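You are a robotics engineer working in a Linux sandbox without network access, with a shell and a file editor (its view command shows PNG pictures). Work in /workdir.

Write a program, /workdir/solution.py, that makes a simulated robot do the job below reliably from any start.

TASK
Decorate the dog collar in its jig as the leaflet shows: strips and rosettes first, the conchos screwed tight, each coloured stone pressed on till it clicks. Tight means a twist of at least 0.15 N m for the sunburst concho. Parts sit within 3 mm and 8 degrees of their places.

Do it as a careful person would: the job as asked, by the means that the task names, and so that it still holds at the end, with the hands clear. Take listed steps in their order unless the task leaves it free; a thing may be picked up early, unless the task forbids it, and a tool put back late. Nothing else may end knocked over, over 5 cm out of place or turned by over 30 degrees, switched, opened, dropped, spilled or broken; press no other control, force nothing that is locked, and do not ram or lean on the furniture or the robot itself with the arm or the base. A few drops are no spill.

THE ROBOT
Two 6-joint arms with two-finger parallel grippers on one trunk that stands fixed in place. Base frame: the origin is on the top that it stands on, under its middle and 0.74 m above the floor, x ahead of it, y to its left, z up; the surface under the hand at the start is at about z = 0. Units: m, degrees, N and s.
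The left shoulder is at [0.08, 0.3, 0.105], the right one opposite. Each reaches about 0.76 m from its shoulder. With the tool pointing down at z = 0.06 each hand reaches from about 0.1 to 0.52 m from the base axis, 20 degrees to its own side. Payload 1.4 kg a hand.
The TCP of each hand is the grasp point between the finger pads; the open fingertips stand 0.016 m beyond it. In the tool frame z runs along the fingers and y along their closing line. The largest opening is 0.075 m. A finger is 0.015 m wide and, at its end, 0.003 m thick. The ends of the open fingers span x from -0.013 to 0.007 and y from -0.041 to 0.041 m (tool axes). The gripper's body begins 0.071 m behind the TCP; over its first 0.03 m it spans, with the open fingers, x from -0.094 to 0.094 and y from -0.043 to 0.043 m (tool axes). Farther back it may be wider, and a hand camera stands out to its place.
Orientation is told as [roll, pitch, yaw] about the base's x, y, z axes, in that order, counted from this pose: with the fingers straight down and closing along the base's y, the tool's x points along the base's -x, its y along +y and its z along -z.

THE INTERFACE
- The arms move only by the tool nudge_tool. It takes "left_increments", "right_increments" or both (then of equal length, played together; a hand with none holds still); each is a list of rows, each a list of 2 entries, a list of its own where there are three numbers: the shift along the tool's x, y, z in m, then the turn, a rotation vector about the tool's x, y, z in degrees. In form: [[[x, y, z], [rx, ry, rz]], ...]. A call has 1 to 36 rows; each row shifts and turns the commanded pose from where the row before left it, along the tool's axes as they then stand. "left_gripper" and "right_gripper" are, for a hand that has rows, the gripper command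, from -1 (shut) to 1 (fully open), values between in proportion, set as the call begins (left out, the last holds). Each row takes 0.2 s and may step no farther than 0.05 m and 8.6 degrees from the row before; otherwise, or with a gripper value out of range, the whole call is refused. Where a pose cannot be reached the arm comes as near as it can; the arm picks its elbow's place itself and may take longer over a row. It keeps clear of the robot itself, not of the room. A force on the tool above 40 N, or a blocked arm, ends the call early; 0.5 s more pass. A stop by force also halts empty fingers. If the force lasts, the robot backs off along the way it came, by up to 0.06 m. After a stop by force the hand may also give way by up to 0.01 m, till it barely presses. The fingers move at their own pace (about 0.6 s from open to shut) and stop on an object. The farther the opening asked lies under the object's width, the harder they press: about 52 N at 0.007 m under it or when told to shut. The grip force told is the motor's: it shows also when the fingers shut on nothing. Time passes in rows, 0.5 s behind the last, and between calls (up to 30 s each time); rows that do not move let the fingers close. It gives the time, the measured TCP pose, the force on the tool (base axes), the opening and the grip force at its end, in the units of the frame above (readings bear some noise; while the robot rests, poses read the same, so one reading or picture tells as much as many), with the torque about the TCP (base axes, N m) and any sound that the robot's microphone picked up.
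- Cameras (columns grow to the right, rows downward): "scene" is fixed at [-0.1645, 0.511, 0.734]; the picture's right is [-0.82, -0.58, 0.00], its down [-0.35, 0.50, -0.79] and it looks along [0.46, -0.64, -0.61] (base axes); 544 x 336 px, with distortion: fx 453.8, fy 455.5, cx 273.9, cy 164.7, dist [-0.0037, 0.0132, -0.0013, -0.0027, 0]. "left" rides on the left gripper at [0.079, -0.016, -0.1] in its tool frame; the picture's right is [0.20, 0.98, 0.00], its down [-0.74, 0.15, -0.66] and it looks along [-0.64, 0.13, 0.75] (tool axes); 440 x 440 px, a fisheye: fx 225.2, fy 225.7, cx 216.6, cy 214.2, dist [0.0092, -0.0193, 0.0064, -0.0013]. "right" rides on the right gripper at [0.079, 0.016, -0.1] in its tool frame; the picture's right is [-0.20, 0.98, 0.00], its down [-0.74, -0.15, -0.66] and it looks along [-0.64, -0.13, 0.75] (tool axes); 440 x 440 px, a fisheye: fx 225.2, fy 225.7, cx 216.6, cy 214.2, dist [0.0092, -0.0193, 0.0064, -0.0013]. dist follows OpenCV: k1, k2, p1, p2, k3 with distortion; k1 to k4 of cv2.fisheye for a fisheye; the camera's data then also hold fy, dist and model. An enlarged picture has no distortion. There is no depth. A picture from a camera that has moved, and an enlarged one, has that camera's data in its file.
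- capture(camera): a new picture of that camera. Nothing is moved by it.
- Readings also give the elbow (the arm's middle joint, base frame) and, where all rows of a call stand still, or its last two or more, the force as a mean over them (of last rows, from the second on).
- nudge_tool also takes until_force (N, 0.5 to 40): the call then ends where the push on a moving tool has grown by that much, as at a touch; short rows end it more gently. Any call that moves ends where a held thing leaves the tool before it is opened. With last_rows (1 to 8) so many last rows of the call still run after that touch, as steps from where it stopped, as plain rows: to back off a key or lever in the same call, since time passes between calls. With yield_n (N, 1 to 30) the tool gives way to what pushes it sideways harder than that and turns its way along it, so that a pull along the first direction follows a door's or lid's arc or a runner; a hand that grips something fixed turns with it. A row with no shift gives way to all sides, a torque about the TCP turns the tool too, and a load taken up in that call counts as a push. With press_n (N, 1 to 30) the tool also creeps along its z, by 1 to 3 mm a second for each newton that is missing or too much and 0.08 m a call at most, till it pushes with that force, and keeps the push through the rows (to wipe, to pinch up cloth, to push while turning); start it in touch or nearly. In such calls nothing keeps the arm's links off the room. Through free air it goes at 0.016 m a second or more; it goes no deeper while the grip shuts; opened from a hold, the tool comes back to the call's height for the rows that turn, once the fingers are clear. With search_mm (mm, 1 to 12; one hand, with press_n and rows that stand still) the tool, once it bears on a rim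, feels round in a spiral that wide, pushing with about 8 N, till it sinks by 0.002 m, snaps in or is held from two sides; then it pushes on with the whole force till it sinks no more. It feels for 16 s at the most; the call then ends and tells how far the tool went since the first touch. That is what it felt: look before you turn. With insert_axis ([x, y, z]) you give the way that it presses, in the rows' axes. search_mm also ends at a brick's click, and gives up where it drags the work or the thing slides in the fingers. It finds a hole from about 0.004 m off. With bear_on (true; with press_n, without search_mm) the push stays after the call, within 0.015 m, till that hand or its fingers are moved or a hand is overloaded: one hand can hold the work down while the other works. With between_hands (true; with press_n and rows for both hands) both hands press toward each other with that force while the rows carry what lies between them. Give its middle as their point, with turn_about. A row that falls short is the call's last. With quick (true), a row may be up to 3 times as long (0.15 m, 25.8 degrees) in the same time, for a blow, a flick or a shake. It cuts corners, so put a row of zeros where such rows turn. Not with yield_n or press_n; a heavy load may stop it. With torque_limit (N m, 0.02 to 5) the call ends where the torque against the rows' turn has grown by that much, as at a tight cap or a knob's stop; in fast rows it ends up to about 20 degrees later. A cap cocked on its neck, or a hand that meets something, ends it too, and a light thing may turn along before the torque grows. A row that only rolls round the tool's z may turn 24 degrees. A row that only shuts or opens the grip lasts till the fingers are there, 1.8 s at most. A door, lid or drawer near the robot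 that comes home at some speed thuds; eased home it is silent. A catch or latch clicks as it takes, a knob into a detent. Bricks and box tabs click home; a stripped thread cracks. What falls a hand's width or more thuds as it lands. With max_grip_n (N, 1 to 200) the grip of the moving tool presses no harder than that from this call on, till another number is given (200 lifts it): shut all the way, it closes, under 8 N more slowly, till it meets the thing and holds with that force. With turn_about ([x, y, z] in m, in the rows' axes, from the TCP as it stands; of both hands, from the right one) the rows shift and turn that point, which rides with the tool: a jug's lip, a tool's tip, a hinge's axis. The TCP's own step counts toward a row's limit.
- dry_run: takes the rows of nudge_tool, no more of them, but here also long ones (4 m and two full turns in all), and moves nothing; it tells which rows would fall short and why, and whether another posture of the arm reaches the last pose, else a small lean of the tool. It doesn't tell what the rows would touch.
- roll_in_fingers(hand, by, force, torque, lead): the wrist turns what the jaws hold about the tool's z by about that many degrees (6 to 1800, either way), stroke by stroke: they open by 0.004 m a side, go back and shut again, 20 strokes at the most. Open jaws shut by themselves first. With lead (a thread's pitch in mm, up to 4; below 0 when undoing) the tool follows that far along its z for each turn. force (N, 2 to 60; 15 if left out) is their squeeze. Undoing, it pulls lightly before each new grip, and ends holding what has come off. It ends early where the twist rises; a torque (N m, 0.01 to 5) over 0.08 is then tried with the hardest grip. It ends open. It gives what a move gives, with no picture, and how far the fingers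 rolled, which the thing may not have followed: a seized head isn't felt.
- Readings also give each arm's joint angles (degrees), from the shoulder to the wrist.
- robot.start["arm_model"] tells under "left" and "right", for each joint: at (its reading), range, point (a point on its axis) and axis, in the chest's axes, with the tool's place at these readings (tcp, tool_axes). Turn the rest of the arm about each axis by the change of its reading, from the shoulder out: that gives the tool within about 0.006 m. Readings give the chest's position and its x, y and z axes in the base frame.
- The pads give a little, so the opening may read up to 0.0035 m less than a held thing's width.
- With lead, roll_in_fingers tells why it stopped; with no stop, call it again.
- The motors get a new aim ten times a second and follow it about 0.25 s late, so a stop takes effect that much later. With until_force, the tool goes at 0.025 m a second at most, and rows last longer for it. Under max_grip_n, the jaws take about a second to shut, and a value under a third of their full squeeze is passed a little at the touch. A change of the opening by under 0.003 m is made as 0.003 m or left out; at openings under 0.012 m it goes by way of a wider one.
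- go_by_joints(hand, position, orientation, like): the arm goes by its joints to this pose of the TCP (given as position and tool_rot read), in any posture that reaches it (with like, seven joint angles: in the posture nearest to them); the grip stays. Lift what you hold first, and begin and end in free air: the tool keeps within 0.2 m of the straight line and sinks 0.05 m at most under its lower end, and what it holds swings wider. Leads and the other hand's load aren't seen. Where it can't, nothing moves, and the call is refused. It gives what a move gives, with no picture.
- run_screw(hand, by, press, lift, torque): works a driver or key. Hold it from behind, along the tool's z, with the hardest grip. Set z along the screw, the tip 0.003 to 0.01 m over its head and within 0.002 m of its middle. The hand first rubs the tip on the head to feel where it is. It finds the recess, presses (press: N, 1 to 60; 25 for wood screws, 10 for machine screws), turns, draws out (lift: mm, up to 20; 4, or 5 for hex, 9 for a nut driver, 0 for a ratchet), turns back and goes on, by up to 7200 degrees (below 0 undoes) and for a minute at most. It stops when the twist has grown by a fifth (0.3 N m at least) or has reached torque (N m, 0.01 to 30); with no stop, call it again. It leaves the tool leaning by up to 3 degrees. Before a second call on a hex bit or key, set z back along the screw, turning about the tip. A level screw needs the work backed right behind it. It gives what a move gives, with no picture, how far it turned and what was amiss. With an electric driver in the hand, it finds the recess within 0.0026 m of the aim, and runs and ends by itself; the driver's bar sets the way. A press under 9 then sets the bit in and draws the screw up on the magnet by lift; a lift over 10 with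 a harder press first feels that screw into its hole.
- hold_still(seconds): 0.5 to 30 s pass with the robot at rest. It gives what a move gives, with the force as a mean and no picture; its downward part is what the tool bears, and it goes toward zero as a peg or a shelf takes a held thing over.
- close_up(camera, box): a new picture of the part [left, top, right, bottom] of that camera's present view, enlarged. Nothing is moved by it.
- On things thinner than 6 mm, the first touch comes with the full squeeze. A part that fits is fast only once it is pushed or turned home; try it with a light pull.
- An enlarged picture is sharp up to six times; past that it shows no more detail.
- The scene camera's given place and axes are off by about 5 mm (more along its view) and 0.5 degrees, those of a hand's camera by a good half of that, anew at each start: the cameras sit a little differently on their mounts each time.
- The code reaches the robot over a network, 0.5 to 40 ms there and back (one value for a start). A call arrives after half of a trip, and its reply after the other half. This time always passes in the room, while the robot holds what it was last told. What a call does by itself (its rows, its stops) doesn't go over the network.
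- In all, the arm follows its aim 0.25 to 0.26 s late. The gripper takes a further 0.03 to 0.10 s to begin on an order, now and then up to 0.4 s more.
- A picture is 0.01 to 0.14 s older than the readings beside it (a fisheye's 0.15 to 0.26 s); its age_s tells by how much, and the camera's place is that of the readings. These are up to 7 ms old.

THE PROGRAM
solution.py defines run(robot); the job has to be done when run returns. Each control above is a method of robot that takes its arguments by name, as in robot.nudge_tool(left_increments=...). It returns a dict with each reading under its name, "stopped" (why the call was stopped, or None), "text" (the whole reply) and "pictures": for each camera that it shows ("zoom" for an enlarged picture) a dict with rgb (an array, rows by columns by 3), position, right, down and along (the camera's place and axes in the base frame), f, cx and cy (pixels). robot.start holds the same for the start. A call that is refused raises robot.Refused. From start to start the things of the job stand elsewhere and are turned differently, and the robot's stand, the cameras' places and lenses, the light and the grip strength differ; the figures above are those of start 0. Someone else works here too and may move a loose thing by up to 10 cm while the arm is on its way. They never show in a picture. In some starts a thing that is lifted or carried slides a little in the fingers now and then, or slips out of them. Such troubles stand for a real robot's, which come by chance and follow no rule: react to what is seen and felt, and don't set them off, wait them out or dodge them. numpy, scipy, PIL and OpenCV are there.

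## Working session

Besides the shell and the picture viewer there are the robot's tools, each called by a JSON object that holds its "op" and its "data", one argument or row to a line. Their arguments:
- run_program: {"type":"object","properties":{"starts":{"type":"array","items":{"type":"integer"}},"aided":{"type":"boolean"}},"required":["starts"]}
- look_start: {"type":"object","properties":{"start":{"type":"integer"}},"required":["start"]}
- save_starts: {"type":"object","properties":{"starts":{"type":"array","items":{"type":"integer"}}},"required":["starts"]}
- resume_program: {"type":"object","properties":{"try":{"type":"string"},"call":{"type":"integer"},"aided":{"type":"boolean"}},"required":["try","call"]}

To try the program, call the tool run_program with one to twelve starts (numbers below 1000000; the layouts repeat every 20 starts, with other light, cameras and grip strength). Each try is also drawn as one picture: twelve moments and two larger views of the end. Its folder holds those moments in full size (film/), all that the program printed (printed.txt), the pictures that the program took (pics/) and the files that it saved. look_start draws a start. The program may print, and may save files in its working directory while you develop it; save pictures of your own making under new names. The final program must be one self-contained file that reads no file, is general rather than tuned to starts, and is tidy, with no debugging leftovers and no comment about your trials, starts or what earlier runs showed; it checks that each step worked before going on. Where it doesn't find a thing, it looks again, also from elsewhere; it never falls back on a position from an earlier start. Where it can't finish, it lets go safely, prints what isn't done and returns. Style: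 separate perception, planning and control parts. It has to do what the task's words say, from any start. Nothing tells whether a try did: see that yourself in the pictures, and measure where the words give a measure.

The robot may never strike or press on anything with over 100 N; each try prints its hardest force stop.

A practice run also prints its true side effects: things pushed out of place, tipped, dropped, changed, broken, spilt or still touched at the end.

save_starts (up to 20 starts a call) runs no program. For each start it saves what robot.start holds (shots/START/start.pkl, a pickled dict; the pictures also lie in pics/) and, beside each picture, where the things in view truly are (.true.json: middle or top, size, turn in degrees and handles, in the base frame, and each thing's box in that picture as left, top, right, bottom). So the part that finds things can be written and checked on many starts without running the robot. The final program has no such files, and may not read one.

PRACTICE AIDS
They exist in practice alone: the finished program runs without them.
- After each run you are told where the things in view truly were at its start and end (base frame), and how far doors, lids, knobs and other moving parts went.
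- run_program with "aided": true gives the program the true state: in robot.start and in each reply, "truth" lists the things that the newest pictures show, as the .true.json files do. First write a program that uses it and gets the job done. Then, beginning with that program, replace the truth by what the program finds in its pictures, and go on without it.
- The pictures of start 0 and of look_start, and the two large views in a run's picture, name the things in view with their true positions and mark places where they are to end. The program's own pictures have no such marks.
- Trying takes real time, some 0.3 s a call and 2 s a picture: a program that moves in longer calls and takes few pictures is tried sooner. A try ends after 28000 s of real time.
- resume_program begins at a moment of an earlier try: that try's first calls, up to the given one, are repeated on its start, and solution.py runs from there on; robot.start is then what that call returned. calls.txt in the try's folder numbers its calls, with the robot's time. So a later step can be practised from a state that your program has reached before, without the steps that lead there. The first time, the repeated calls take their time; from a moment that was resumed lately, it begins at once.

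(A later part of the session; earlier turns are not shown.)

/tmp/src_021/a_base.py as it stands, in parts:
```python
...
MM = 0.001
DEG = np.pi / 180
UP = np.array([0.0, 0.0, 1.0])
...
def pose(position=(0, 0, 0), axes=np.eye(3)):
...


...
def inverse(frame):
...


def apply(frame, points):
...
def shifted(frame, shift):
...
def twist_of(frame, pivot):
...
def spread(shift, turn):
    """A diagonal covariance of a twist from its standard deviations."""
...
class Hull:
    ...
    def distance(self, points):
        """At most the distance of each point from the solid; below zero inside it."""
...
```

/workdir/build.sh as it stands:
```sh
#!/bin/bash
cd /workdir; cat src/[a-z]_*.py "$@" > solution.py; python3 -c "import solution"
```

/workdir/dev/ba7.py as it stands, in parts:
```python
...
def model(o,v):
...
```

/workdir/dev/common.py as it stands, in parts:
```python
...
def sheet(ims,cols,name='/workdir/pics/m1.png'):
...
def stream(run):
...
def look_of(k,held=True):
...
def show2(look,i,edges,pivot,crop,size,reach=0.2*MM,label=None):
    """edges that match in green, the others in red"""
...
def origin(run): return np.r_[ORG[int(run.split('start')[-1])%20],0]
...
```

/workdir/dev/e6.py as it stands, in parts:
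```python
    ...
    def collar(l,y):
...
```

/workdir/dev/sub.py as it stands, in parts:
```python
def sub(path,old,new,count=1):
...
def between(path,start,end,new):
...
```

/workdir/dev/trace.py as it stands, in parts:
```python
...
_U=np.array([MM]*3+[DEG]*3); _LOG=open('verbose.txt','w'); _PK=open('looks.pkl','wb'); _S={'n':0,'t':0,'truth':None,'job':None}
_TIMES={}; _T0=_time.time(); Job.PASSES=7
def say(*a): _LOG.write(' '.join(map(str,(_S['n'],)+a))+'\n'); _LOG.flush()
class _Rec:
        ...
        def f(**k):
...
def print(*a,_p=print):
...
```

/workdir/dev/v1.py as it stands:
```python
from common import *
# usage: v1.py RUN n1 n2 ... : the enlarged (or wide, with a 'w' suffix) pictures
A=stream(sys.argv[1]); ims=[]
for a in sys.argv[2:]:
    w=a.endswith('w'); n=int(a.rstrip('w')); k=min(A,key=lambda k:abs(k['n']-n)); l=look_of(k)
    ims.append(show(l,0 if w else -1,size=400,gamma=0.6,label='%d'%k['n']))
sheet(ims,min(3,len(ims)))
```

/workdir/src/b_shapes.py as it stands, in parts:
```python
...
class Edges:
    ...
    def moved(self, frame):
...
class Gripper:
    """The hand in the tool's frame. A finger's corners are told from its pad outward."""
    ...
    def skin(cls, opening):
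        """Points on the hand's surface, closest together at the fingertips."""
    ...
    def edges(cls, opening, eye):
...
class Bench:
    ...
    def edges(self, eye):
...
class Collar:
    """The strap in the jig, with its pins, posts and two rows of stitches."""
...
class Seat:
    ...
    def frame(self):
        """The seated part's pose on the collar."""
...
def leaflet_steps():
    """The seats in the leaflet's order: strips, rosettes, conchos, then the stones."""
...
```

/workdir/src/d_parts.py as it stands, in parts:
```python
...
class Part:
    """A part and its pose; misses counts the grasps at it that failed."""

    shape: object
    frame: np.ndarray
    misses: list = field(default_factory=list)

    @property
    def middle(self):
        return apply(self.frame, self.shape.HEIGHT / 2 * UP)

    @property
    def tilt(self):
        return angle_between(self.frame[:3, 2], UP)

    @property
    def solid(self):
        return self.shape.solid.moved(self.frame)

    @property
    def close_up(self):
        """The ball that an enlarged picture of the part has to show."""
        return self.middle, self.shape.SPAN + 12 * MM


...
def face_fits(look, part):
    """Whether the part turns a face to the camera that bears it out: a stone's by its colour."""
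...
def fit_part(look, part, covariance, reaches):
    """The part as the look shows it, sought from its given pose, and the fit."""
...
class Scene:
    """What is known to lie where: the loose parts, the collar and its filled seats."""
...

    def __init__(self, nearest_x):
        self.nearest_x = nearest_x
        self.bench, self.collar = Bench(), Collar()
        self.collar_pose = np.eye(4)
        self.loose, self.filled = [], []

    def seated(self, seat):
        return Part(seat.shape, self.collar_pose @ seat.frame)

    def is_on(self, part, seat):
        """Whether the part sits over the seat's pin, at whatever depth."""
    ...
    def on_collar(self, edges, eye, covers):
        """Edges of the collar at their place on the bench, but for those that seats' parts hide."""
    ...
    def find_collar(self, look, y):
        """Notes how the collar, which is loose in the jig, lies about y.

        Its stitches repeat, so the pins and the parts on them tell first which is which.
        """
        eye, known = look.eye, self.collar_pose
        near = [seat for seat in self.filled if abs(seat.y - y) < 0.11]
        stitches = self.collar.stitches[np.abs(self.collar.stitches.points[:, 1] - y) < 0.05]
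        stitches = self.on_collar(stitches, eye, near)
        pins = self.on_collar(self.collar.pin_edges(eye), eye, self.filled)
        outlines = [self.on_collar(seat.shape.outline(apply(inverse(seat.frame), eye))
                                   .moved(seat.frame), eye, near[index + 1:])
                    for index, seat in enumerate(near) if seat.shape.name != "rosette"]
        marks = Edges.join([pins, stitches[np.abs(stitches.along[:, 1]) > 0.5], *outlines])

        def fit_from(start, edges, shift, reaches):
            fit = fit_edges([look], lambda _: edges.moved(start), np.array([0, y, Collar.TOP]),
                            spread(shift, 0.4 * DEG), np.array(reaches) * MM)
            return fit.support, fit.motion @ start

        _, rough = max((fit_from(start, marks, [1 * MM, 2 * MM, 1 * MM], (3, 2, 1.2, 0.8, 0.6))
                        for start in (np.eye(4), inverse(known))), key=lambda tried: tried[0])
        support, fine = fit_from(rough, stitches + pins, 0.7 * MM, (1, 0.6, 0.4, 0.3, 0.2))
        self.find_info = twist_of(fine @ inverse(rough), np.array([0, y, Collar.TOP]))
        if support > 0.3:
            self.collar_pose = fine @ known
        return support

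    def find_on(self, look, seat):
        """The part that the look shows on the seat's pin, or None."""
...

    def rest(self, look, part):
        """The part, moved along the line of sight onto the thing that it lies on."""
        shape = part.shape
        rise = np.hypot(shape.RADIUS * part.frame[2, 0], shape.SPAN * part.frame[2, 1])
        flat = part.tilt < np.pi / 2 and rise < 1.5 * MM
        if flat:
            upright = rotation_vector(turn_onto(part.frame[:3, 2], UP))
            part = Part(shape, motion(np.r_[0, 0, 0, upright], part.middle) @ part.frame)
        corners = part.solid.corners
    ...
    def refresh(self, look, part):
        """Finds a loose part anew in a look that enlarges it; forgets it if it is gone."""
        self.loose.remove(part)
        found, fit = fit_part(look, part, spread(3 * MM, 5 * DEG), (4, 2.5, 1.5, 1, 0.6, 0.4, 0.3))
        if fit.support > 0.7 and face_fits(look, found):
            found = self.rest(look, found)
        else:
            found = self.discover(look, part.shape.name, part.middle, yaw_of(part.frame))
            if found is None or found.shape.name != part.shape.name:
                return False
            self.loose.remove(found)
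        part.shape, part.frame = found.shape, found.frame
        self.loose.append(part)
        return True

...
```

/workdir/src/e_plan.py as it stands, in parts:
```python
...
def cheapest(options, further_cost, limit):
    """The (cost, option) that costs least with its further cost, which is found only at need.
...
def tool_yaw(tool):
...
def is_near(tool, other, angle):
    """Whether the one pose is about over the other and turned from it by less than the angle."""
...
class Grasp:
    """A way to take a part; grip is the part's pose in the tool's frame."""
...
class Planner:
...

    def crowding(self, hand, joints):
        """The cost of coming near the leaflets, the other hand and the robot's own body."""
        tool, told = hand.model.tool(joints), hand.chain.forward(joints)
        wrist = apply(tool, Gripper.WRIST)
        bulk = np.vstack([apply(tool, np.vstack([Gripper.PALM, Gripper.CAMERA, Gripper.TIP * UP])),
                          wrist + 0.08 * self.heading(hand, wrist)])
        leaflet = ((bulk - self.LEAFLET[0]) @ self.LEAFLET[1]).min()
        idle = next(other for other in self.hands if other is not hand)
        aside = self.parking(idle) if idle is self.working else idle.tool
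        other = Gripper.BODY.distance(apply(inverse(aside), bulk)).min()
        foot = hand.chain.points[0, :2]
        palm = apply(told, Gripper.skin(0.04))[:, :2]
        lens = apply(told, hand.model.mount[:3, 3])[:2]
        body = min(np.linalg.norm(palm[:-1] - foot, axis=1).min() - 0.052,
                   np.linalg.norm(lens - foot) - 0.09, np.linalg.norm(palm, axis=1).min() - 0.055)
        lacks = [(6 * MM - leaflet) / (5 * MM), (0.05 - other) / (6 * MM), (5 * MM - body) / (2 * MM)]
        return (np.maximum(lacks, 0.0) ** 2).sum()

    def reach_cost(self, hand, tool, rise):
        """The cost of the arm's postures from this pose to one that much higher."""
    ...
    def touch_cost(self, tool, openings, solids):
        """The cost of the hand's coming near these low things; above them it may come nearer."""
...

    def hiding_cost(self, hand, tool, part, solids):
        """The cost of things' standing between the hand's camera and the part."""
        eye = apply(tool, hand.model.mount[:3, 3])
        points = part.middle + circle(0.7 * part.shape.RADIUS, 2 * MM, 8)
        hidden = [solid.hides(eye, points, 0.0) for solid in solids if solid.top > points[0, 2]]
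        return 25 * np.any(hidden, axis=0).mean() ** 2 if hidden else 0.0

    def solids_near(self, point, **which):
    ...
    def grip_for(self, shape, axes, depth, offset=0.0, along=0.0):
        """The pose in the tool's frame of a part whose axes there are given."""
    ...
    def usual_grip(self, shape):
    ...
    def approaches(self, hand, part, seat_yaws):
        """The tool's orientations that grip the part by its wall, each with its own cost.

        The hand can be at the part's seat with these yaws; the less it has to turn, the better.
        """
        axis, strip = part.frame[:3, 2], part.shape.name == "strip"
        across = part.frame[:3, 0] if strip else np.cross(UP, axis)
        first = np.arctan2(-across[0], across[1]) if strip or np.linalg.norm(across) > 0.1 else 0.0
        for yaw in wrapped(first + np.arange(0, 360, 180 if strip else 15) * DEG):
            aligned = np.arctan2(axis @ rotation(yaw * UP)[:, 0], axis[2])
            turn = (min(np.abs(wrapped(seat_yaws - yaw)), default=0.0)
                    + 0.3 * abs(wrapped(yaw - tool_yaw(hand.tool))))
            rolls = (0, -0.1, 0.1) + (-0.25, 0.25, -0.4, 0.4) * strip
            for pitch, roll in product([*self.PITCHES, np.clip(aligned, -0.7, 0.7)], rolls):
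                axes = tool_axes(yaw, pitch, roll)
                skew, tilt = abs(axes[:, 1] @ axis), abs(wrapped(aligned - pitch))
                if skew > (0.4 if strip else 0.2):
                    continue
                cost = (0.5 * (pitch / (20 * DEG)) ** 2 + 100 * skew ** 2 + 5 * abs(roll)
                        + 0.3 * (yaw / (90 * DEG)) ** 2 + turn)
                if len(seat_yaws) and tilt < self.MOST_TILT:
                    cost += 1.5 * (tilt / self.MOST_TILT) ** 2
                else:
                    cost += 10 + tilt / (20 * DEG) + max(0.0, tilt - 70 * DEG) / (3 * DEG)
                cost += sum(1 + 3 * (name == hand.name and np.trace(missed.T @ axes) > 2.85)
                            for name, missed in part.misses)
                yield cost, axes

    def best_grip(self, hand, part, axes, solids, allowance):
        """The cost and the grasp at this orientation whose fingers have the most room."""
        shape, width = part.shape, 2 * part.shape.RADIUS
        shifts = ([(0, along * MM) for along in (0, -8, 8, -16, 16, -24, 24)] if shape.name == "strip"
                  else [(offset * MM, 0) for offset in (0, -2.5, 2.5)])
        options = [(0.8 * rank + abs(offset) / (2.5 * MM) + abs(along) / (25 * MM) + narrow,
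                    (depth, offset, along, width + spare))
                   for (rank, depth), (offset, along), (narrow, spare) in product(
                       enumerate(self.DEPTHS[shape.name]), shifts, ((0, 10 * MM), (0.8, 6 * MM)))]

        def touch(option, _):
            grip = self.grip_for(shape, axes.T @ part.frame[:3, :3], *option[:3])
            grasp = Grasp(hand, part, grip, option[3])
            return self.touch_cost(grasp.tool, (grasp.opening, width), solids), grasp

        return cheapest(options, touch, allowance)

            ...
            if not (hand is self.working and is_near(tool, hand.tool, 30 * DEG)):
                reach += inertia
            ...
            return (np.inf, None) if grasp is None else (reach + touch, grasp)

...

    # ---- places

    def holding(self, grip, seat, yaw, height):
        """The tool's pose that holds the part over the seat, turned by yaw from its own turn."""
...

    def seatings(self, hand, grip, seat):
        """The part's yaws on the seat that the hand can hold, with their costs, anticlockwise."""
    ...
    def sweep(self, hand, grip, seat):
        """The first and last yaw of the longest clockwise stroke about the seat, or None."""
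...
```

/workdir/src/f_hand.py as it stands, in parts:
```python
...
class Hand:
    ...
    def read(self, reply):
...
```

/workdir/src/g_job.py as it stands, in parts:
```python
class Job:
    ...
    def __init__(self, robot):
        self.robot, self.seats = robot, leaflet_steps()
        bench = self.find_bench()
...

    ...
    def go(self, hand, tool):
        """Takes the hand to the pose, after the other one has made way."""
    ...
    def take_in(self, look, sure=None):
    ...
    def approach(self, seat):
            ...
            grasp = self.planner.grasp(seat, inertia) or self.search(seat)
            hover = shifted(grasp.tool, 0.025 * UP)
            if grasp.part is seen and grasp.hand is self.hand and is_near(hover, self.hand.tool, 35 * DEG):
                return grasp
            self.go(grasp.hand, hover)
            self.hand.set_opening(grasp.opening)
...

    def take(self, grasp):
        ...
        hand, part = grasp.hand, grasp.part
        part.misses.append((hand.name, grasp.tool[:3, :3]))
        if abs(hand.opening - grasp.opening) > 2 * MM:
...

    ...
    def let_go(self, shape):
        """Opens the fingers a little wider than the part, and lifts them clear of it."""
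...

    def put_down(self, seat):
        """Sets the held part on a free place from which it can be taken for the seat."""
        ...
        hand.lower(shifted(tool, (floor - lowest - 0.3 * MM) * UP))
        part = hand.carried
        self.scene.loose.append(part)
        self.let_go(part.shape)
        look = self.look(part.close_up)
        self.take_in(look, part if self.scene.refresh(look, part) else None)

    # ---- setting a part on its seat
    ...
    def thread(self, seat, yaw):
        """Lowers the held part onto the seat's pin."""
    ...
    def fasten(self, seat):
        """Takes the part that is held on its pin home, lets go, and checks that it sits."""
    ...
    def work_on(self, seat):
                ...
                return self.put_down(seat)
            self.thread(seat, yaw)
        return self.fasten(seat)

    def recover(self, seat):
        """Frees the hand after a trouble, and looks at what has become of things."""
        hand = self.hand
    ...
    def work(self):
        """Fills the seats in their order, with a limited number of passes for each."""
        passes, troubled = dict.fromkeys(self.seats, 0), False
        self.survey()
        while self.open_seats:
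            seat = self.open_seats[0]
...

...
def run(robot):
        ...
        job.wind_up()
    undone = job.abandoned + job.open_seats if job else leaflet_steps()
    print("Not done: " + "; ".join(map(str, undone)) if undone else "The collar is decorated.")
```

```bash
cd /workdir/dev && python3 v1.py 023_start65 640 645 645w 661 667 667w; cp ../pics/m1.png ../pics/m2.png; python3 v1.py 023_start66 296 306 310;  awk '$1>=637 && $1<=670' ../runs/023_start65/verbose.txt | grep "  look"; python3 - <<'E'
from common import *
A=stream('023_start65'); o=origin('023_start65')
for k in A:
    if k['n'] in (640,645,661,667): print(k['n'],[(t['name'],(np.array(t['centre'])-o)/MM) for t in k['truth'] if 'concho' in t['name']], k['collar'][:3,3]/MM)
E
```

```text
640   look r [-0.9  0.2  0.1  0.3 -1.0 -0.0] 0.70
645   look r [-0.2  1.1 -0.3 -0.0 -0.0 -0.1] 0.69
655   look r [ 0.6  0.0 -0.2  0.0 -0.1  0.2] 0.74
661   look r [-0.9 -2.3  0.2 -0.0 -0.0 -0.2] 0.87
667   look r [ 0.2 -2.8 -0.3 -0.0  0.0  0.0] 0.84
640 [('sunburst concho', array([ 0., 53., 22.])), ('sunburst concho', array([  58., -273.,    5.])), ('sunburst concho', array([ 0., -1., 22.]))] [  0.07 -11.79   0.83]
645 [('sunburst concho', array([ 0., 53., 22.])), ('sunburst concho', array([  58., -273.,    5.])), ('sunburst concho', array([ 0., -1., 22.]))] [  0.07 -11.79   0.83]
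661 [('sunburst concho', array([ 0., 53., 22.])), ('sunburst concho', array([  58., -273.,    5.])), ('sunburst concho', array([ 0., -1., 22.]))] [  0.07 -11.79   0.83]
667 [('sunburst concho', array([ 0., 53., 22.])), ('sunburst concho', array([  58., -273.,    5.])), ('sunburst concho', array([ 0., -1., 22.]))] [  0.07 -11.79   0.83]
```

View /workdir/pics/m2.png

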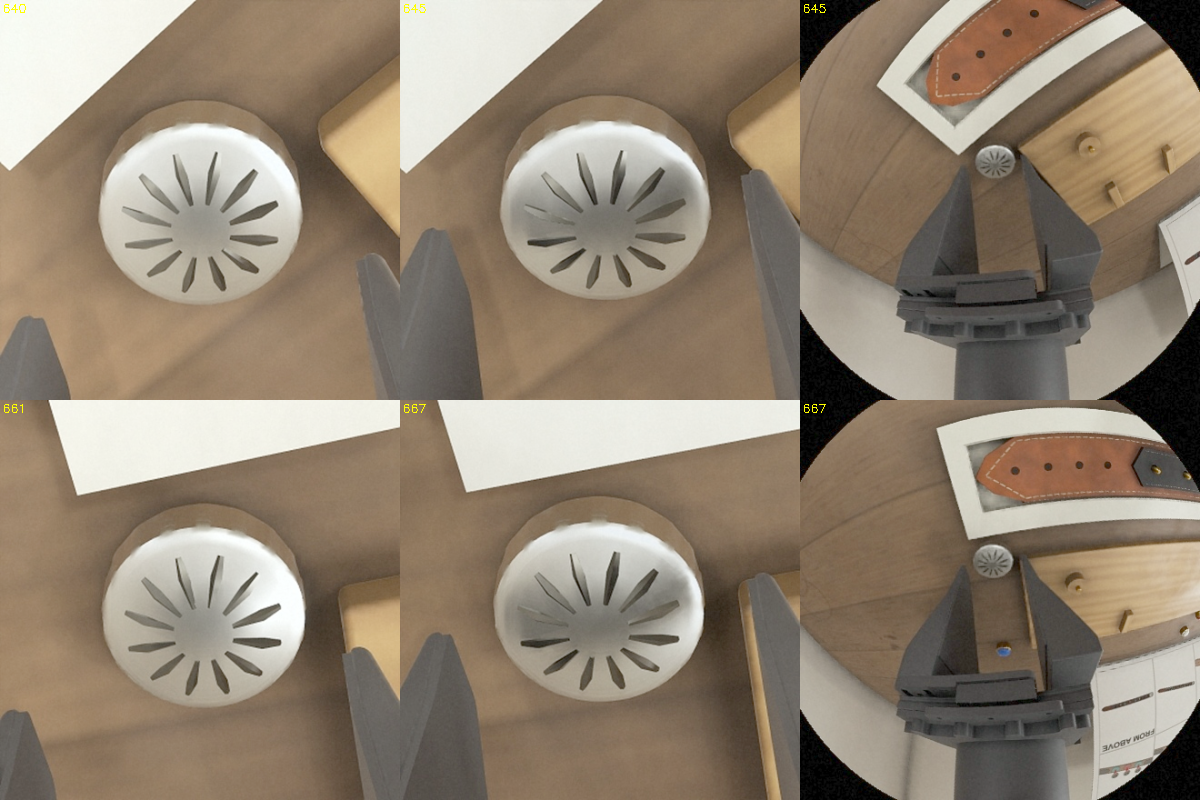

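View /workdir/pics/m1.png

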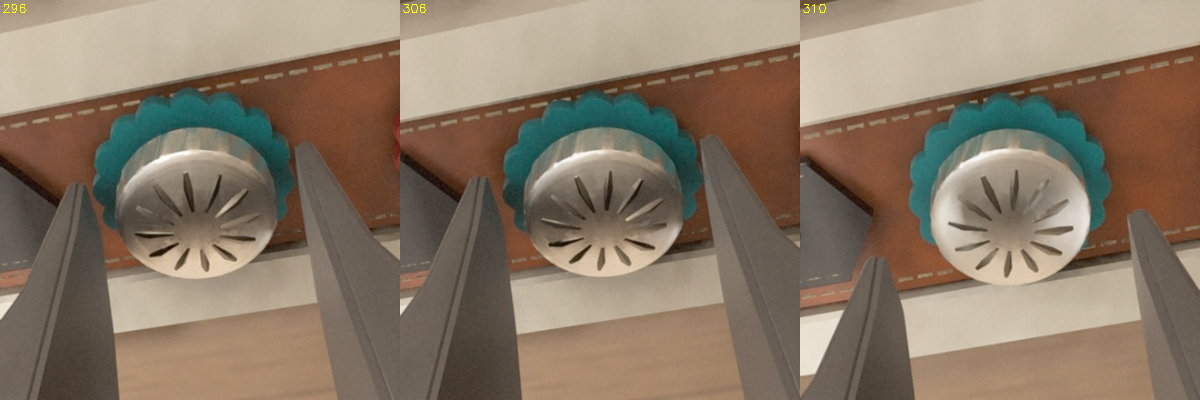

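```bash
cd /workdir/dev && sed -n '/^class Look/,/^def find_bench/p' ../src/c_picture.py; sed -n '/^def locate_camera/,/^def fit_mount/p' ../src/c_picture.py;  sed -n '/^class ArmModel/,/^def locate_camera/p' ../src/c_picture.py
```

```text
class Look:
    """Pictures from one place of a camera, the widest first, and what hides things there."""

    pictures: list
    camera: np.ndarray
    blockers: list = field(default_factory=list)

    @property
    def eye(self):
        return self.camera[:3, 3]

    def local(self, points):
        return (points - self.eye) @ self.camera[:3, :3]

    def hidden(self, points, margin=0.5 * MM):
        """Whether a blocker, a solid with its pose in the camera's frame, hides each point."""
        local, hidden = self.local(points), np.zeros(len(points), bool)
        for solid, frame in self.blockers:
            into = inverse(frame)
            hidden |= solid.hides(into[:3, 3], apply(into, local), margin)
        return hidden

    def on_level(self, picture, pixels, height):
        """Where the rays through these pixels meet a level plane."""
        rays = picture.rays(pixels) @ self.camera[:3, :3].T
        return self.eye + rays * ((height - self.eye[2]) / np.minimum(rays[..., 2:], -1e-3))

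    def measure(self, edges, reach, pivot):
        """Seeks each edge in the sharpest picture that shows it.

        Gives for each edge in view how its place in the picture changes with a twist about
        the pivot, how far off it was found (both in pixels), and the steepness there.
        """
        edges = edges[~self.hidden(edges.points, 0.5 * MM + 0.3 * reach)]
        rows = [np.empty((0, 9))]
        for picture in sorted(self.pictures, key=lambda p: -p.focal[0]):
            shown = picture.shows(picture.project(self.local(edges.points)))
            if not shown.any():
                continue
            seen, edges = edges[shown], edges[~shown]
            pixels = picture.project(self.local(seen.points))
            slopes = np.stack([picture.project(self.local(seen.points + 1e-5 * axis)) - pixels
                               for axis in np.eye(3)], -1) / 1e-5
            normals = unit(np.einsum("nij,nj->ni", slopes, seen.along))[:, ::-1] * [1, -1]
            pulls = np.einsum("ni,nij->nj", normals, slopes)
            sides = np.where((pulls * seen.outward).sum(1, keepdims=True) < 0, -1, 1)
            span = max(1.5, reach * picture.focal[0] / np.linalg.norm(pivot - self.eye))
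            offsets, steepness = picture.find_edges(pixels, normals * sides, seen.colour, span)
            pulls *= sides
            rows.append(np.c_[pulls, np.cross(seen.points - pivot, pulls), offsets,
                              steepness * max(1.0, span / 8), np.full(len(seen), span)])
        return np.vstack(rows)


@dataclass
class Fit:
    """A rigid motion that lays a shape on the pictures, and how well they bear it out."""

    motion: np.ndarray
    information: np.ndarray
    in_view: int
    matched: int

    @property
    def support(self):
        return self.matched / max(self.in_view, 1)

    @property
    def score(self):
        """The support, with less credit to a shape of which little is in view."""
        return self.matched / (self.in_view + 20)


def fit_edges(looks, edges_from, pivot, covariance, reaches):
    """Moves a shape till its edges, as edges_from(eye) gives them, meet those in the looks.

    The covariance is that of the shape's twist about the pivot beforehand; the reaches
    tell, round by round, how far from its place an edge is sought.
    """
    prior, twist = np.linalg.inv(covariance), np.zeros(6)
    for reach in reaches:
        moved = motion(twist, pivot)
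        rows = np.vstack([look.measure(edges_from(apply(inverse(moved), look.eye)).moved(moved),
                                       reach, apply(moved, pivot)) for look in looks])
        found = rows[rows[:, 7] > 1.5]
        slopes, offsets, noise = found[:, :6], found[:, 6], np.maximum(0.5, found[:, 8] / 4)
        trust = 0.3 * np.minimum(1.0, found[:, 7] / 6) / noise ** 2
        step = np.zeros(6)
        for softness in (4, 2, 1, 1, 1):
            weights = trust / (1 + ((offsets - slopes @ step) / (softness * noise)) ** 2)
            information = slopes.T @ (slopes * weights[:, None])
            step = np.linalg.solve(information + prior,
                                   slopes.T @ (weights * offsets) - prior @ twist)
        twist = twist_of(motion(step, apply(moved, pivot)) @ moved, pivot)
    matched = (np.abs(offsets - slopes @ step) < 1.6 * noise) & (found[:, 7] > 3)
    return Fit(motion(twist, pivot), information, len(rows), int(matched.sum()))


# --------------------------------------------------------------------------------------
# Finding the bench, and the cameras on it
# --------------------------------------------------------------------------------------

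def colour_features(rgb):
    """Brightness and two measures of hue, all of which only shift with the light."""
    logs = np.log(np.asarray(rgb, np.float32) + 12)
    return logs @ np.array([[0.3, 1.0, 1.5], [0.4, 0.0, -3.0], [0.3, -1.0, 1.5]], np.float32)


def find_bench(look):
def locate_camera(look, pivot, covariance, edges_from):
    """Corrects the look's camera pose by the bench's edges; None where they don't fit."""
    def attempt(camera, reaches):
        trial = Look(look.pictures, camera, look.blockers)
        fit = fit_edges([trial], edges_from, pivot, 4 * covariance, np.array(reaches) * MM)
        trial.camera = inverse(fit.motion) @ camera
        return fit, trial

    doubt = np.sqrt(np.linalg.eigvalsh(covariance[:3, :3]).max())
    tries = [attempt(look.camera, (4, 2, 1, 0.5, 0.3))] if doubt < 3 * MM else []
    if not tries or tries[0][0].support < 0.6:
        wider = covariance + spread(3 * MM, 0.7 * DEG)
        for start in (np.eye(4), match_bench(look, pivot, wider)):
            _, trial = attempt(inverse(start) @ look.camera, (10, 7, 4, 2, 1))
            slide = slide_bench(trial, max(doubt, 4 * MM))
            tries.append(attempt(inverse(slide) @ trial.camera, (4, 2, 1, 0.5, 0.3)))
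    fit, trial = max(tries, key=lambda tried: tried[0].matched)
    if fit.support < (0.45 if doubt < 3 * MM else 0.65) or fit.matched < 60:
        return None
    look.camera = trial.camera
    return fit


def fit_mount(views, opening, mount):
class ArmModel:
    """Where the tool and its camera truly are for given joint readings, learnt from looks.

    The unknowns are an offset of each joint, a shift of the arm's foot, a turn of the
    tool and the sag of shoulder and elbow. What the newest look shows beyond them is
    kept as a correction.
    """

    DOUBT = np.r_[np.array([2, 1, 1, 4, 4, 4]) * DEG, 0.02, 0.03, 0.012, np.full(3, 0.3 * DEG),
                  np.full(2, 1.5 * DEG)]
    ROUGHNESS = spread(0.7 * MM, 0.15 * DEG)

    def __init__(self, chain, base, mount):
        self.chain, self.base, self.mount = chain, base, mount
        self.values, self.covariance = np.zeros(len(self.DOUBT)), np.diag(self.DOUBT ** 2)
        self.correction = np.eye(4)
        self.sightings = []

    def levers(self, joints):
        tool, _, points = self.chain.solve(joints)
        return np.linalg.norm(tool[:2, 3] - points[1:3, :2], axis=1) - 0.25

    def offsets(self, joints):
        return self.values[:6] + np.r_[0, self.values[12:] * self.levers(joints), 0, 0, 0]

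    def plain(self, joints):
        return (shifted(self.base, self.values[6:9])
                @ self.chain.forward(joints + self.offsets(joints))
                @ pose(axes=rotation(self.values[9:12])))

    def tool(self, joints):
        return self.correction @ self.plain(joints)

    def joints_for(self, tool, near=None):
        goal = (inverse(self.correction @ shifted(self.base, self.values[6:9])) @ tool
                @ pose(axes=rotation(-self.values[9:12])))
        true = self.chain.backward(goal, None if near is None else near + self.values[:6])
        return None if true is None else true - self.offsets(true - self.values[:6])

    def jacobian(self, joints):
        """How the tool's twist in the bench frame follows the joints."""
        return np.kron(np.eye(2), self.base[:3, :3]) @ self.chain.jacobian(joints + self.values[:6])

    def sensitivity(self, joints):
        by_joints = self.jacobian(joints)
        by_turn = np.vstack([np.zeros((3, 3)), self.plain(joints)[:3, :3]])
        return np.c_[by_joints, np.eye(6, 3), by_turn, by_joints[:, 1:3] * self.levers(joints)]

    def uncertainty(self, joints):
        slopes = self.sensitivity(joints)
        return slopes @ self.covariance @ slopes.T + self.ROUGHNESS

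    def learn(self, joints, camera, information):
        """Takes in where a look found the camera, with that finding's information."""
        weight = np.linalg.inv(np.linalg.inv(information + np.linalg.inv(spread(0.05, 0.2)))
                               + self.ROUGHNESS)
        self.sightings = [old for old in self.sightings[-80:]
                          if np.abs(old[0] - joints).max() > 4 * DEG] + [(joints, camera, weight)]
        for _ in range(3 if len(self.sightings) < 8 else 1):
            normal, pull = np.diag(self.DOUBT ** -2.0), -self.values / self.DOUBT ** 2
            for posture, seen, weight in self.sightings:
                slopes = self.sensitivity(posture)
                error = difference(seen @ inverse(self.mount), self.plain(posture))
                if len(self.sightings) > 6:
                    weight = weight / (1 + error @ weight @ error / 30)
                normal, pull = normal + slopes.T @ weight @ slopes, pull + slopes.T @ weight @ error
            self.covariance = np.linalg.inv(normal)
            self.values = self.values + self.covariance @ pull
        self.correction = camera @ inverse(self.mount) @ inverse(self.plain(joints))


def slide_bench(look, doubt):
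    """The shift of the bench along its length that best matches its colours."""
    picture = look.pictures[0]
    points = level_grid((-0.032, 0.168), (-0.42, 0.4), 4 * MM, 0.0).reshape(-1, 3)
    points[:, 2] = Bench.height(points * [1, 0, 0])
    pixels = picture.project(look.local(points))
    shown = picture.shows(pixels) & ~look.hidden(points, 4 * MM)
    if shown.sum() < 200:
        return np.eye(4)
    points, seen = points[shown], colour_features(picture.sample(pixels[shown]))
    seen = unit((seen - seen.mean(0)).ravel())

    def score(shift):
        model = colour_features(Bench.paint(points - [0, shift, 0]))
        return seen @ unit((model - model.mean(0)).ravel()) - 0.001 * (shift / doubt) ** 2

    return pose([0, max(np.arange(-4 * doubt, 4 * doubt, 2 * MM), key=score), 0])


def locate_camera(look, pivot, covariance, edges_from):
```

```bash
cd /workdir/dev && cat > k2.py <<'E'
from common import *
# usage: k2.py RUN seat_index n... : collar + seat overlays
run=sys.argv[1]; A=stream(run); seats=leaflet_steps(); seat=seats[int(sys.argv[2])]; ims=[]
for a in sys.argv[3:]:
    k=min(A,key=lambda k:abs(k['n']-int(a))); l=look_of(k)
    try: S=Scene(0)
    except TypeError: S=Scene(seats,0)
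    S.filled=seats[:k['filled']]; S.collar_pose=k['collar']
    sup=S.find_collar(l,seat.y); p=S.find_on(l,seat)
    print(k['n'],twist_of(k['collar'],np.array([0,seat.y,Collar.TOP]))/U,'->',twist_of(S.collar_pose,np.array([0,seat.y,Collar.TOP]))/U,'%.2f'%sup,p and twist_of(inverse(S.seated(seat).frame)@p.frame,np.zeros(3))/U,S.find_on_fit.support)
    st=S.collar.stitches[np.abs(S.collar.stitches.points[:,1]-seat.y)<0.05]
    near=[s for s in S.filled if abs(s.y-seat.y)<0.11]
    e=S.on_collar(st,l.eye,near)+S.bench.edges(l.eye)
    q=p or S.seated(seat); e=e+q.shape.edges(apply(inverse(q.frame),l.eye)).moved(q.frame)
    for s in near:
        if s.shape.name=='rosette': e=e+s.shape.edges(apply(inverse(S.seated(s).frame),l.eye)).moved(S.seated(s).frame)
    ims.append(show2(l,-1,e,q.middle,(q.middle,0.036),600,0.5*MM,'%d'%k['n']))
sheet(ims,min(2,len(ims)))
E
python3 k2.py 023_start66 5 296 306; grep -E "  collar|  on " ../runs/023_start66/verbose.txt | awk '$1>262 && $1<400' | cut -c1-70 | paste - - 
```

```text
296 [-0.54 -0.98  0.52 -0.   -0.24  0.05] -> [ 0.31 -0.63  0.63 -0.16 -0.36 -0.13] 0.31 [-0.1  -1.52  2.56  0.52 -0.1  -0.43] 0.6785714285714286
306 [ 0.48 -0.92  0.99 -0.22 -0.64  0.07] -> [ 0.71 -0.96  0.87 -0.25 -0.59  0.05] 0.37 None 0.3333333333333333
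264   collar [-0.4  0.9  0.1 -0.1  0.2 -0.0] 0.53	264   on rosette [ 0.4 -0.0 -0.6  0.1  0.3 -0.2] 0.85
281   collar [-1.0  0.0  0.0 -0.1  0.1  0.1] 0.59	281   on rosette [-0.8 -0.1 -0.7 -0.2 -0.2  0.4] 0.93
281   on concho None 0.00	285   collar [-0.9  0.1  0.6 -0.4 -0.0  0.2] 0.42
289   collar [-0.5 -1.0  0.5 -0.0 -0.2  0.1] 0.56	296   collar [ 0.5 -0.9  1.0 -0.2 -0.6  0.1] 0.36
296   on concho [-0.1 -1.3  2.4  0.5  0.0 -0.7] 0.68	306   collar [ 0.7 -1.0  0.9 -0.2 -0.1 -0.0] 0.37
306   on concho None 0.34	310   collar [ 0.3 -1.9  0.5 -0.1 -0.5 -0.0] 0.53
310   on concho [ 0.1 -0.0  2.3  0.3 -0.2 15.1] 0.86	333   collar [ 0.3 -2.1  0.7 -0.0 -0.2 -0.1] 0.35
333   on concho [ -0.0  -1.2   2.3   0.4  -0.1 -14.6] 0.67	343   collar [ 0.3 -3.4  0.8  0.1 -0.5 -0.2] 0.50
343   on concho [ 0.1 -0.0  1.8  0.1 -0.2  0.8] 0.68	353   collar [ 0.9 -4.1  1.0  0.3 -0.3 -0.2] 0.42
353   on concho [  0.1  -0.1   1.3  -0.2  -0.5 -12.6] 0.71	363   collar [ 1.0 -5.2  1.2 -0.1 -0.4 -0.1] 0.48
363   on concho [ 0.1 -0.1  0.7  0.2 -0.4  1.7] 0.70	386   collar [ 0.6 -5.6  0.9 -0.3 -0.7 -0.0] 0.49
386   on concho [ 0.1 -0.0  0.2  0.3 -0.2 19.4] 0.70	
```

View /workdir/pics/m1.png

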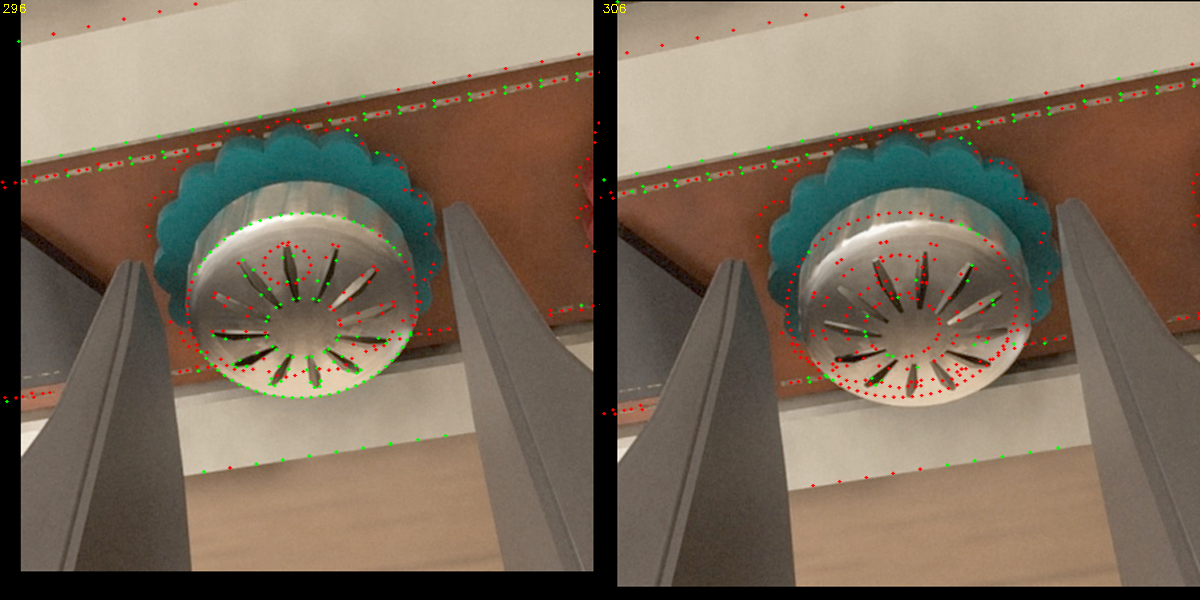

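```bash
cd /workdir/dev && python3 - <<'E'
from sub import *
# stitch phase
sub('d','''        support, fine = fit_from(rough, stitches + pins, 0.7 * MM, (1, 0.6, 0.4, 0.3, 0.2))
''','''        support, fine = max((fit_from(shifted(rough, [0, phase * MM, 0]), stitches + pins, 0.7 * MM,
                                      (1, 0.6, 0.4, 0.3, 0.2)) for phase in (0, -1.3, 1.3)),
                            key=lambda tried: tried[0])
''')
# the scene knows the seats
sub('d','''    def __init__(self, nearest_x):
        self.nearest_x = nearest_x
        self.bench''','''    def __init__(self, nearest_x):
        self.nearest_x, self.seats = nearest_x, leaflet_steps()
        self.bench''')
sub('d','''    def seated(self, seat):''','''    @property
    def open_seats(self):
        return [seat for seat in self.seats if seat not in self.filled]

    def seated(self, seat):''')
sub('d','''        self.loose.remove(part)
        found, fit = fit_part(look, part, spread(3 * MM, 5 * DEG), (4, 2.5, 1.5, 1, 0.6, 0.4, 0.3))
        if fit.support > 0.7 and face_fits(look, found):
            found = self.rest(look, found)
        else:
''','''        self.loose.remove(part)
        found, fit = fit_part(look, part, spread(3 * MM, 5 * DEG), (4, 2.5, 1.5, 1, 0.6, 0.4, 0.3))
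        threaded = self.find_threaded(look, part)
        if threaded:
            found = threaded
        elif fit.support > 0.7 and face_fits(look, found):
            found = self.rest(look, found)
        else:
''')
sub('d','''    def rest(self, look, part):''','''    def find_threaded(self, look, part):
        """A concho or stone that was left on its pin, as the look shows it there; else None."""
        for seat in self.open_seats:
            if seat.base and seat.shape.name == part.shape.name and self.is_on(part, seat):
                self.find_collar(look, seat.y)
                found = self.find_on(look, seat)
                return found and Part(part.shape, found.frame)
        return None

    def rest(self, look, part):''')
s=open('/workdir/src/g_job.py').read()
s=s.replace('''    @property
    def open_seats(self):
        return [seat for seat in self.seats if seat not in self.scene.filled]

''','').replace('self.open_seats','self.scene.open_seats').replace('job.open_seats','job.scene.open_seats').replace('dict.fromkeys(self.seats','dict.fromkeys(self.scene.seats').replace('self.robot, self.seats = robot, leaflet_steps()','self.robot = robot')
open('/workdir/src/g_job.py','w').write(s)
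E
cat > k3.py <<'E'
from common import *
import re
# collar support over the logged looks
tot=[]
for run in sys.argv[1:]:
    A={k['n']:k for k in stream(run) if k['tag']=='look'}; out=[]
    seat_y=None; L=open(f'/workdir/runs/{run}/verbose.txt').read().split('\n')
    for i,line in enumerate(L):
        m=re.match(r'(\d+) GRASP \w+ (\S+)',line)
        if m: seat_y=float(m[2])
        m=re.match(r'(\d+)   collar .*\] (\S+)$',line)
        if m and float(m[2])<0.5 and int(m[1]) in A:
            k=A[int(m[1])]; l=look_of(k); S=Scene(0); S.filled=S.seats[:k['filled']]; S.collar_pose=k['collar']
            sup=S.find_collar(l,seat_y); out.append('%d:%.2f>%.2f(%.1f)'%(k['n'],float(m[2]),sup,S.find_info[1]/MM))
    print(run,*out)
E
python3 k3.py 023_start66 023_start49 023_start62 023_start53
```

```text
023_start66 285:0.42>0.53(-0.1) 296:0.36>0.47(-1.2) 306:0.37>0.47(-1.4) 333:0.35>0.40(-1.2) 353:0.42>0.43(-0.9) 363:0.48>0.43(-1.0) 386:0.49>0.47(-1.1)
023_start49 310:0.35>0.57(-1.2) 339:0.48>0.52(0.3)
023_start62 77:0.41>0.64(-1.2)
023_start53 396:0.24>0.58(-1.1)
```

```bash
cd /workdir/dev && python3 - <<'E'
from sub import *
sub('e','''    def crowding(self, hand, joints):''','''    def span(self, hand, point):
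        """How far the point lies from the arm's foot."""
        return np.linalg.norm(apply(inverse(hand.model.base), point)[:2] - hand.chain.points[0, :2])

    def crowding(self, hand, joints):''')
sub('e','''    def hiding_cost(self''','''    def snag_cost(self, grasp, solids):
        """The cost of a thing's lying so close under the part that the fingers may shut on it."""
        low = shifted(grasp.tool, -1.5 * MM * UP)
        wide, shut = (apply(low, Gripper.skin(opening))
                      for opening in (grasp.opening, 2 * grasp.part.shape.RADIUS))
        return 8 * any(solid.distance(shut).min() < 0 < solid.distance(wide).min() for solid in solids)

    def handicap(self, hand, seat):
        """The cost of this hand's working at the seat: of a long reach and of short strokes."""
        cost = 20 * max(0.0, self.span(hand, seat.frame[:3, 3]) - 0.40)
        if seat.shape.name == "concho":
            first, last = self.sweep(hand, self.usual_grip(seat.shape), seat) or (0.0, 0.0)
            cost += 4 * max(0.0, 150 * DEG / max(first - last, 15 * DEG) - 1)
        return cost

    def hiding_cost(self''')
sub('e','''                cost += sum(1 + 3 * (name == hand.name and np.trace(missed.T @ axes) > 2.85)
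                            for name, missed in part.misses)''','''                cost += sum(1 + 3 * (owner is hand and np.trace(missed[:3, :3].T @ axes) > 2.85)
                            for owner, missed in part.misses)''')
between('e','    def best_grip(','    # ---- places','''    def grips(self, hand, part, axes):
        """The grasps at this orientation, each with its own cost."""
        shape, strip = part.shape, part.shape.name == "strip"
        shifts = ([(0, along * MM) for along in (0, -8, 8, -16, 16, -24, 24)] if strip
                  else [(offset * MM, 0) for offset in (0, -2.5, 2.5)])
        for (rank, depth), (offset, along), (narrow, spare) in product(
                enumerate(self.DEPTHS[shape.name]), shifts, ((0, 10 * MM), (0.8, 6 * MM))):
            grip = self.grip_for(shape, axes.T @ part.frame[:3, :3], depth, offset, along)
            grasp = Grasp(hand, part, grip, 2 * shape.RADIUS + spare)
            again = sum(np.linalg.norm((missed - grasp.tool)[:3, 3]) < 4 * MM
                        for _, missed in part.misses if strip)
            yield 0.8 * rank + abs(offset) / (2.5 * MM) + abs(along) / (25 * MM) + narrow + 2 * again, grasp

    def is_over(self, grasp, angle):
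        """Whether the working hand already hovers where the grasp needs it."""
        return grasp.hand is self.working and is_near(grasp.tool, grasp.hand.tool, angle)

    def grasp(self, seat, inertia=0.0):
        """The best grasp at a known part that suits the seat, or None.

        inertia is the cost of any grasp for which the working hand has to go elsewhere.
        """
        options, usual = [], self.usual_grip(seat.shape)
        parts = [part for part in self.scene.loose if part.shape.name == seat.shape.name
                 and (part.shape.colour == seat.shape.colour
                      or part.shape.name == "stone" and part.tilt > 100 * DEG)]
        begun = [part for part in parts if self.scene.is_on(part, seat)]
        solids = {part: self.solids_near(part.middle, without=part) for part in begun or parts}
        for hand in self.hands:
            yaws = np.array([tool_yaw(self.holding(usual, seat, yaw, seat.height))
                             for _, yaw in self.seatings(hand, usual, seat)])
            handicap = min(self.handicap(hand, seat), np.inf if begun else 5)
            for part in solids:
                far = self.span(hand, part.middle)
                way = np.linalg.norm(part.middle - hand.tool[:3, 3]) + abs(part.middle[1] - seat.y)
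                common = handicap + 2 * way + 20 * max(0.0, far - 0.36) + 100 * max(0.0, far - 0.48)
                options += [(common + cost, (hand, part, axes))
                            for cost, axes in self.approaches(hand, part, yaws) if far < 0.56]

        def fingers_cost(grasp, _):
            near, openings = solids[grasp.part], (grasp.opening, 2 * seat.shape.RADIUS)
            return self.touch_cost(grasp.tool, openings, near) + self.snag_cost(grasp, near), grasp

        def further_cost(option, allowance):
            hand, part, axes = option
            tool = pose(part.middle - (Gripper.TIP + 2 * MM) * axes[:, 2], axes)
            reach = self.reach_cost(hand, tool, part.shape.HEIGHT + 5 * MM)
            if reach < allowance and seat.base:
                reach += self.hiding_cost(hand, tool, part, solids[part])
            grasps = [(reach + cost + inertia * (not self.is_over(grasp, 30 * DEG)), grasp)
                      for cost, grasp in (self.grips(*option) if reach < allowance else ())]
            cost, grasp = cheapest(grasps, fingers_cost, allowance)
            return (np.inf, None) if grasp is None else (cost, grasp)

        self.last_cost, grasp = cheapest(options, further_cost, 120)
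        return grasp

''')
sub('g','''            hover = shifted(grasp.tool, 0.025 * UP)
            if grasp.part is seen and grasp.hand is self.hand and is_near(hover, self.hand.tool, 35 * DEG):
                return grasp
            self.go(grasp.hand, hover)''','''            if grasp.part is seen and self.planner.is_over(grasp, 35 * DEG):
                return grasp
            self.go(grasp.hand, shifted(grasp.tool, 0.025 * UP))''')
sub('g','part.misses.append((hand.name, grasp.tool[:3, :3]))','part.misses.append((hand, grasp.tool))')
sub('g','''        part = hand.carried
        self.scene.loose.append(part)
        self.let_go(part.shape)
        look = self.look(part.close_up)
        self.take_in(look, part if self.scene.refresh(look, part) else None)
''','''        self.release()
''')
sub('g','''    def put_down(self, seat):''','''    def release(self):
        """Leaves the held part where it is, and looks at how it lies."""
        part = self.hand.carried
        self.scene.loose.append(part)
        self.let_go(part.shape)
        look = self.look(part.close_up)
        self.take_in(look, part if self.scene.refresh(look, part) else None)

    def put_down(self, seat):''')
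sub('g','''            self.thread(seat, yaw)
        return self.fasten(seat)''','''            self.thread(seat, yaw)
            handicaps = {other: self.planner.handicap(other, seat) for other in self.hands}
            if handicaps[hand] > min(handicaps.values()) + 6:
                return self.release()
        return self.fasten(seat)''')
sub('d','"""A part and its pose; misses counts the grasps at it that failed."""','"""A part and its pose; misses lists the hands and poses whose grasps at it failed."""')
E
cd .. && ./build.sh dev/trace.py && N=40 python3 dev/smoke.py 0 | tail -3; cd dev; (python3 p1.py 0 1 2 3 4 5 6 7 8 9 > /tmp/pa.txt &  python3 p1.py 10 11 12 13 14 15 16 17 18 19 > /tmp/pb.txt; wait); cat /tmp/pa.txt /tmp/pb.txt | cut -c1-900
```

```text
0 | [ 0.19 -0.1 ] | relays 1 7s | str-128 r (151,143,t0) 93/0/0 c4.3 t0.1 ->90/0/0 r3,3 | con-54 l (67,339,t0) 0/0/0 c6.1 t0.3 ->-143/0/0 r3,3 sw45 | NO the red stone -128 mm from the middle | sto-160 l (125,244,t39) 88/20/0 c17.0 t0.5 down (100,140,t1) 43/-20/0 c1.0 t0.8
1 | [0.24 0.05] | relays 0 5s | NO the silver concho -54 mm from the middle
2 | [ 0.24 -0.05] | relays 0 5s | str-128 r (144,102,t6) 98/-6/0 c4.8 t0.1 ->90/0/0 r3,3 | sto-96 l (215,67,t0) 60/-6/0 c7.0 t0.3 ->47/-6/0 r3,3 | NO the red stone -128 mm from the middle
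3 | [ 0.19 -0.15] | relays 0 7s | con-54 r (206,115,t0) 0/-6/0 c5.5 t0.4 ->6/-6/0 r3,3 sw90 | sto-96 r (223,227,t0) -60/-6/6 c10.7 t0.9 ->-58/-6/0 r3,3
4 | [ 0.24 -0.05] | relays 0 6s | NO the silver concho -54 mm from the middle | sto-96 l (213,84,t0) 0/-6/0 c6.2 t0.3 ->1/-6/0 r3,3 | sto-128 r (205,119,t0) -60/0/6 c12.3 t0.8 ->-60/0/0 r3,3 | NO the blue stone -160 mm from the middle
5 | [ 0.19 -0.2 ] | relays 0 7s | con+0 r (217,-79,t0) 75/0/0 c2.9 t0.8 ->25/0/0 r3,3 sw105 | con-54 r (59,-273,t0) 45/0/0 c5.6 t0.9 ->-36/0/0 r3,4 sw75 | NO the white stone -96 mm from the middle | NO the red stone -128 mm from the middle
6 | [0.24 0.05] | relays 3 35s | NO the silver concho -54 mm from the middle | sto+160 l (214,-74,t0) 75/6/0 c8.4 t0.6 ->75/6/0 r3,3 | sto-96 l (45,30,t165) 0/28/-6 c51.4 t28.4 down (80,20,t112) 0/-44/0 c0.2 t0.3 | sto-96 l (80,20,t180) 0/-44/0 c42.1 t0.2 down (80,-0,t92) 45/44/0 c0.6 t1.0 | sto-96 l (80,-0,t90) 45/-20/0 c15.2 t0.2 down (80,-20,t26) 45/44/0 c0.2 t0.3
7 | [0.19 0.  ] | relays 0 5s | NO the red stone -128 mm from the middle
8 | [ 0.19 -0.1 ] | relays 0 4s | NO the silver concho -54 mm from the middle | NO the red stone -128 mm from the middle
9 | [ 0.24 -0.15] | relays 0 5s | str-128 r (145,142,t9) 93/0/0 c4.9 t0.1 ->90/-9/0 r3,3 | NO the white stone -96 mm from the middle
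10 | [ 0.19 -0.1 ] | relays 0 5s | NO the white stone -96 mm from the middle | NO the red stone -128 mm from the middle | NO the blue stone -160 mm from the middle
11 | [0.19 0.  ] | relays 0 4s | NO the white stone -96 mm from the middle | NO the red stone -128 mm from the middle
12 | [0.24 0.  ] | relays 0 5s
13 | [0.19 0.  ] | relays 0 4s | NO the silver concho -54 mm from the middle | NO the blue stone -160 mm from the middle
14 | [ 0.24 -0.05] | relays 0 6s | NO the silver concho -54 mm from the middle | sto-128 r (223,131,t0) -75/6/6 c16.0 t1.3 ->-76/6/0 r3,3 | NO the blue stone -160 mm from the middle
15 | [0.24 0.05] | relays 0 5s | NO the red stone +128 mm from the middle | sto+96 r (130,-263,t40) -97/35/0 c6.3 t0.4 ->-37/-5/0 r3,3 | sto-96 r (221,-75,t0) -75/0/0 c4.9 t0.4 ->-60/0/0 r3,3 | NO the red stone -128 mm from the middle
16 | [ 0.24 -0.15] | relays 0 5s | str-128 r (156,136,t0) 93/0/0 c4.4 t0.1 ->90/0/0 r3,3 | con+0 l (193,260,t0) 0/0/0 c7.6 t0.4 ->-153/0/0 r3,3 sw30 | NO the silver concho -54 mm from the middle | NO the white stone -96 mm from the middle
17 | [0.24 0.05] | relays 0 5s | sto+160 l (212,-32,t0) 75/0/0 c4.6 t0.4 ->75/0/0 r3,3 | NO the red stone -128 mm from the middle
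18 | [0.24 0.  ] | relays 0 4s | NO the red stone +128 mm from the middle | NO the red stone -128 mm from the middle | NO the blue stone -160 mm from the middle
19 | [ 0.24 -0.15] | relays 0 6s | str-128 r (146,165,t0) 90/0/0 c4.1 t0.1 ->90/0/0 r3,3 | con+0 l (56,309,t0) 15/0/0 c6.1 t0.3 ->45/0/0 r3,3 sw30 | NO the silver concho -54 mm from the middle | NO the white stone -96 mm from the middle | sto-160 r (257,-257,t0) -90/0/0 c13.9 t1.1 ->-90/0/0 r3,3smoke ok
```

```bash
cd /workdir && sed -i 's/Job.PASSES=7/Job.PASSES=9/' dev/trace.py && ./build.sh dev/trace.py && cp -r src dev/old/src_024
```

```text
(no output)
```

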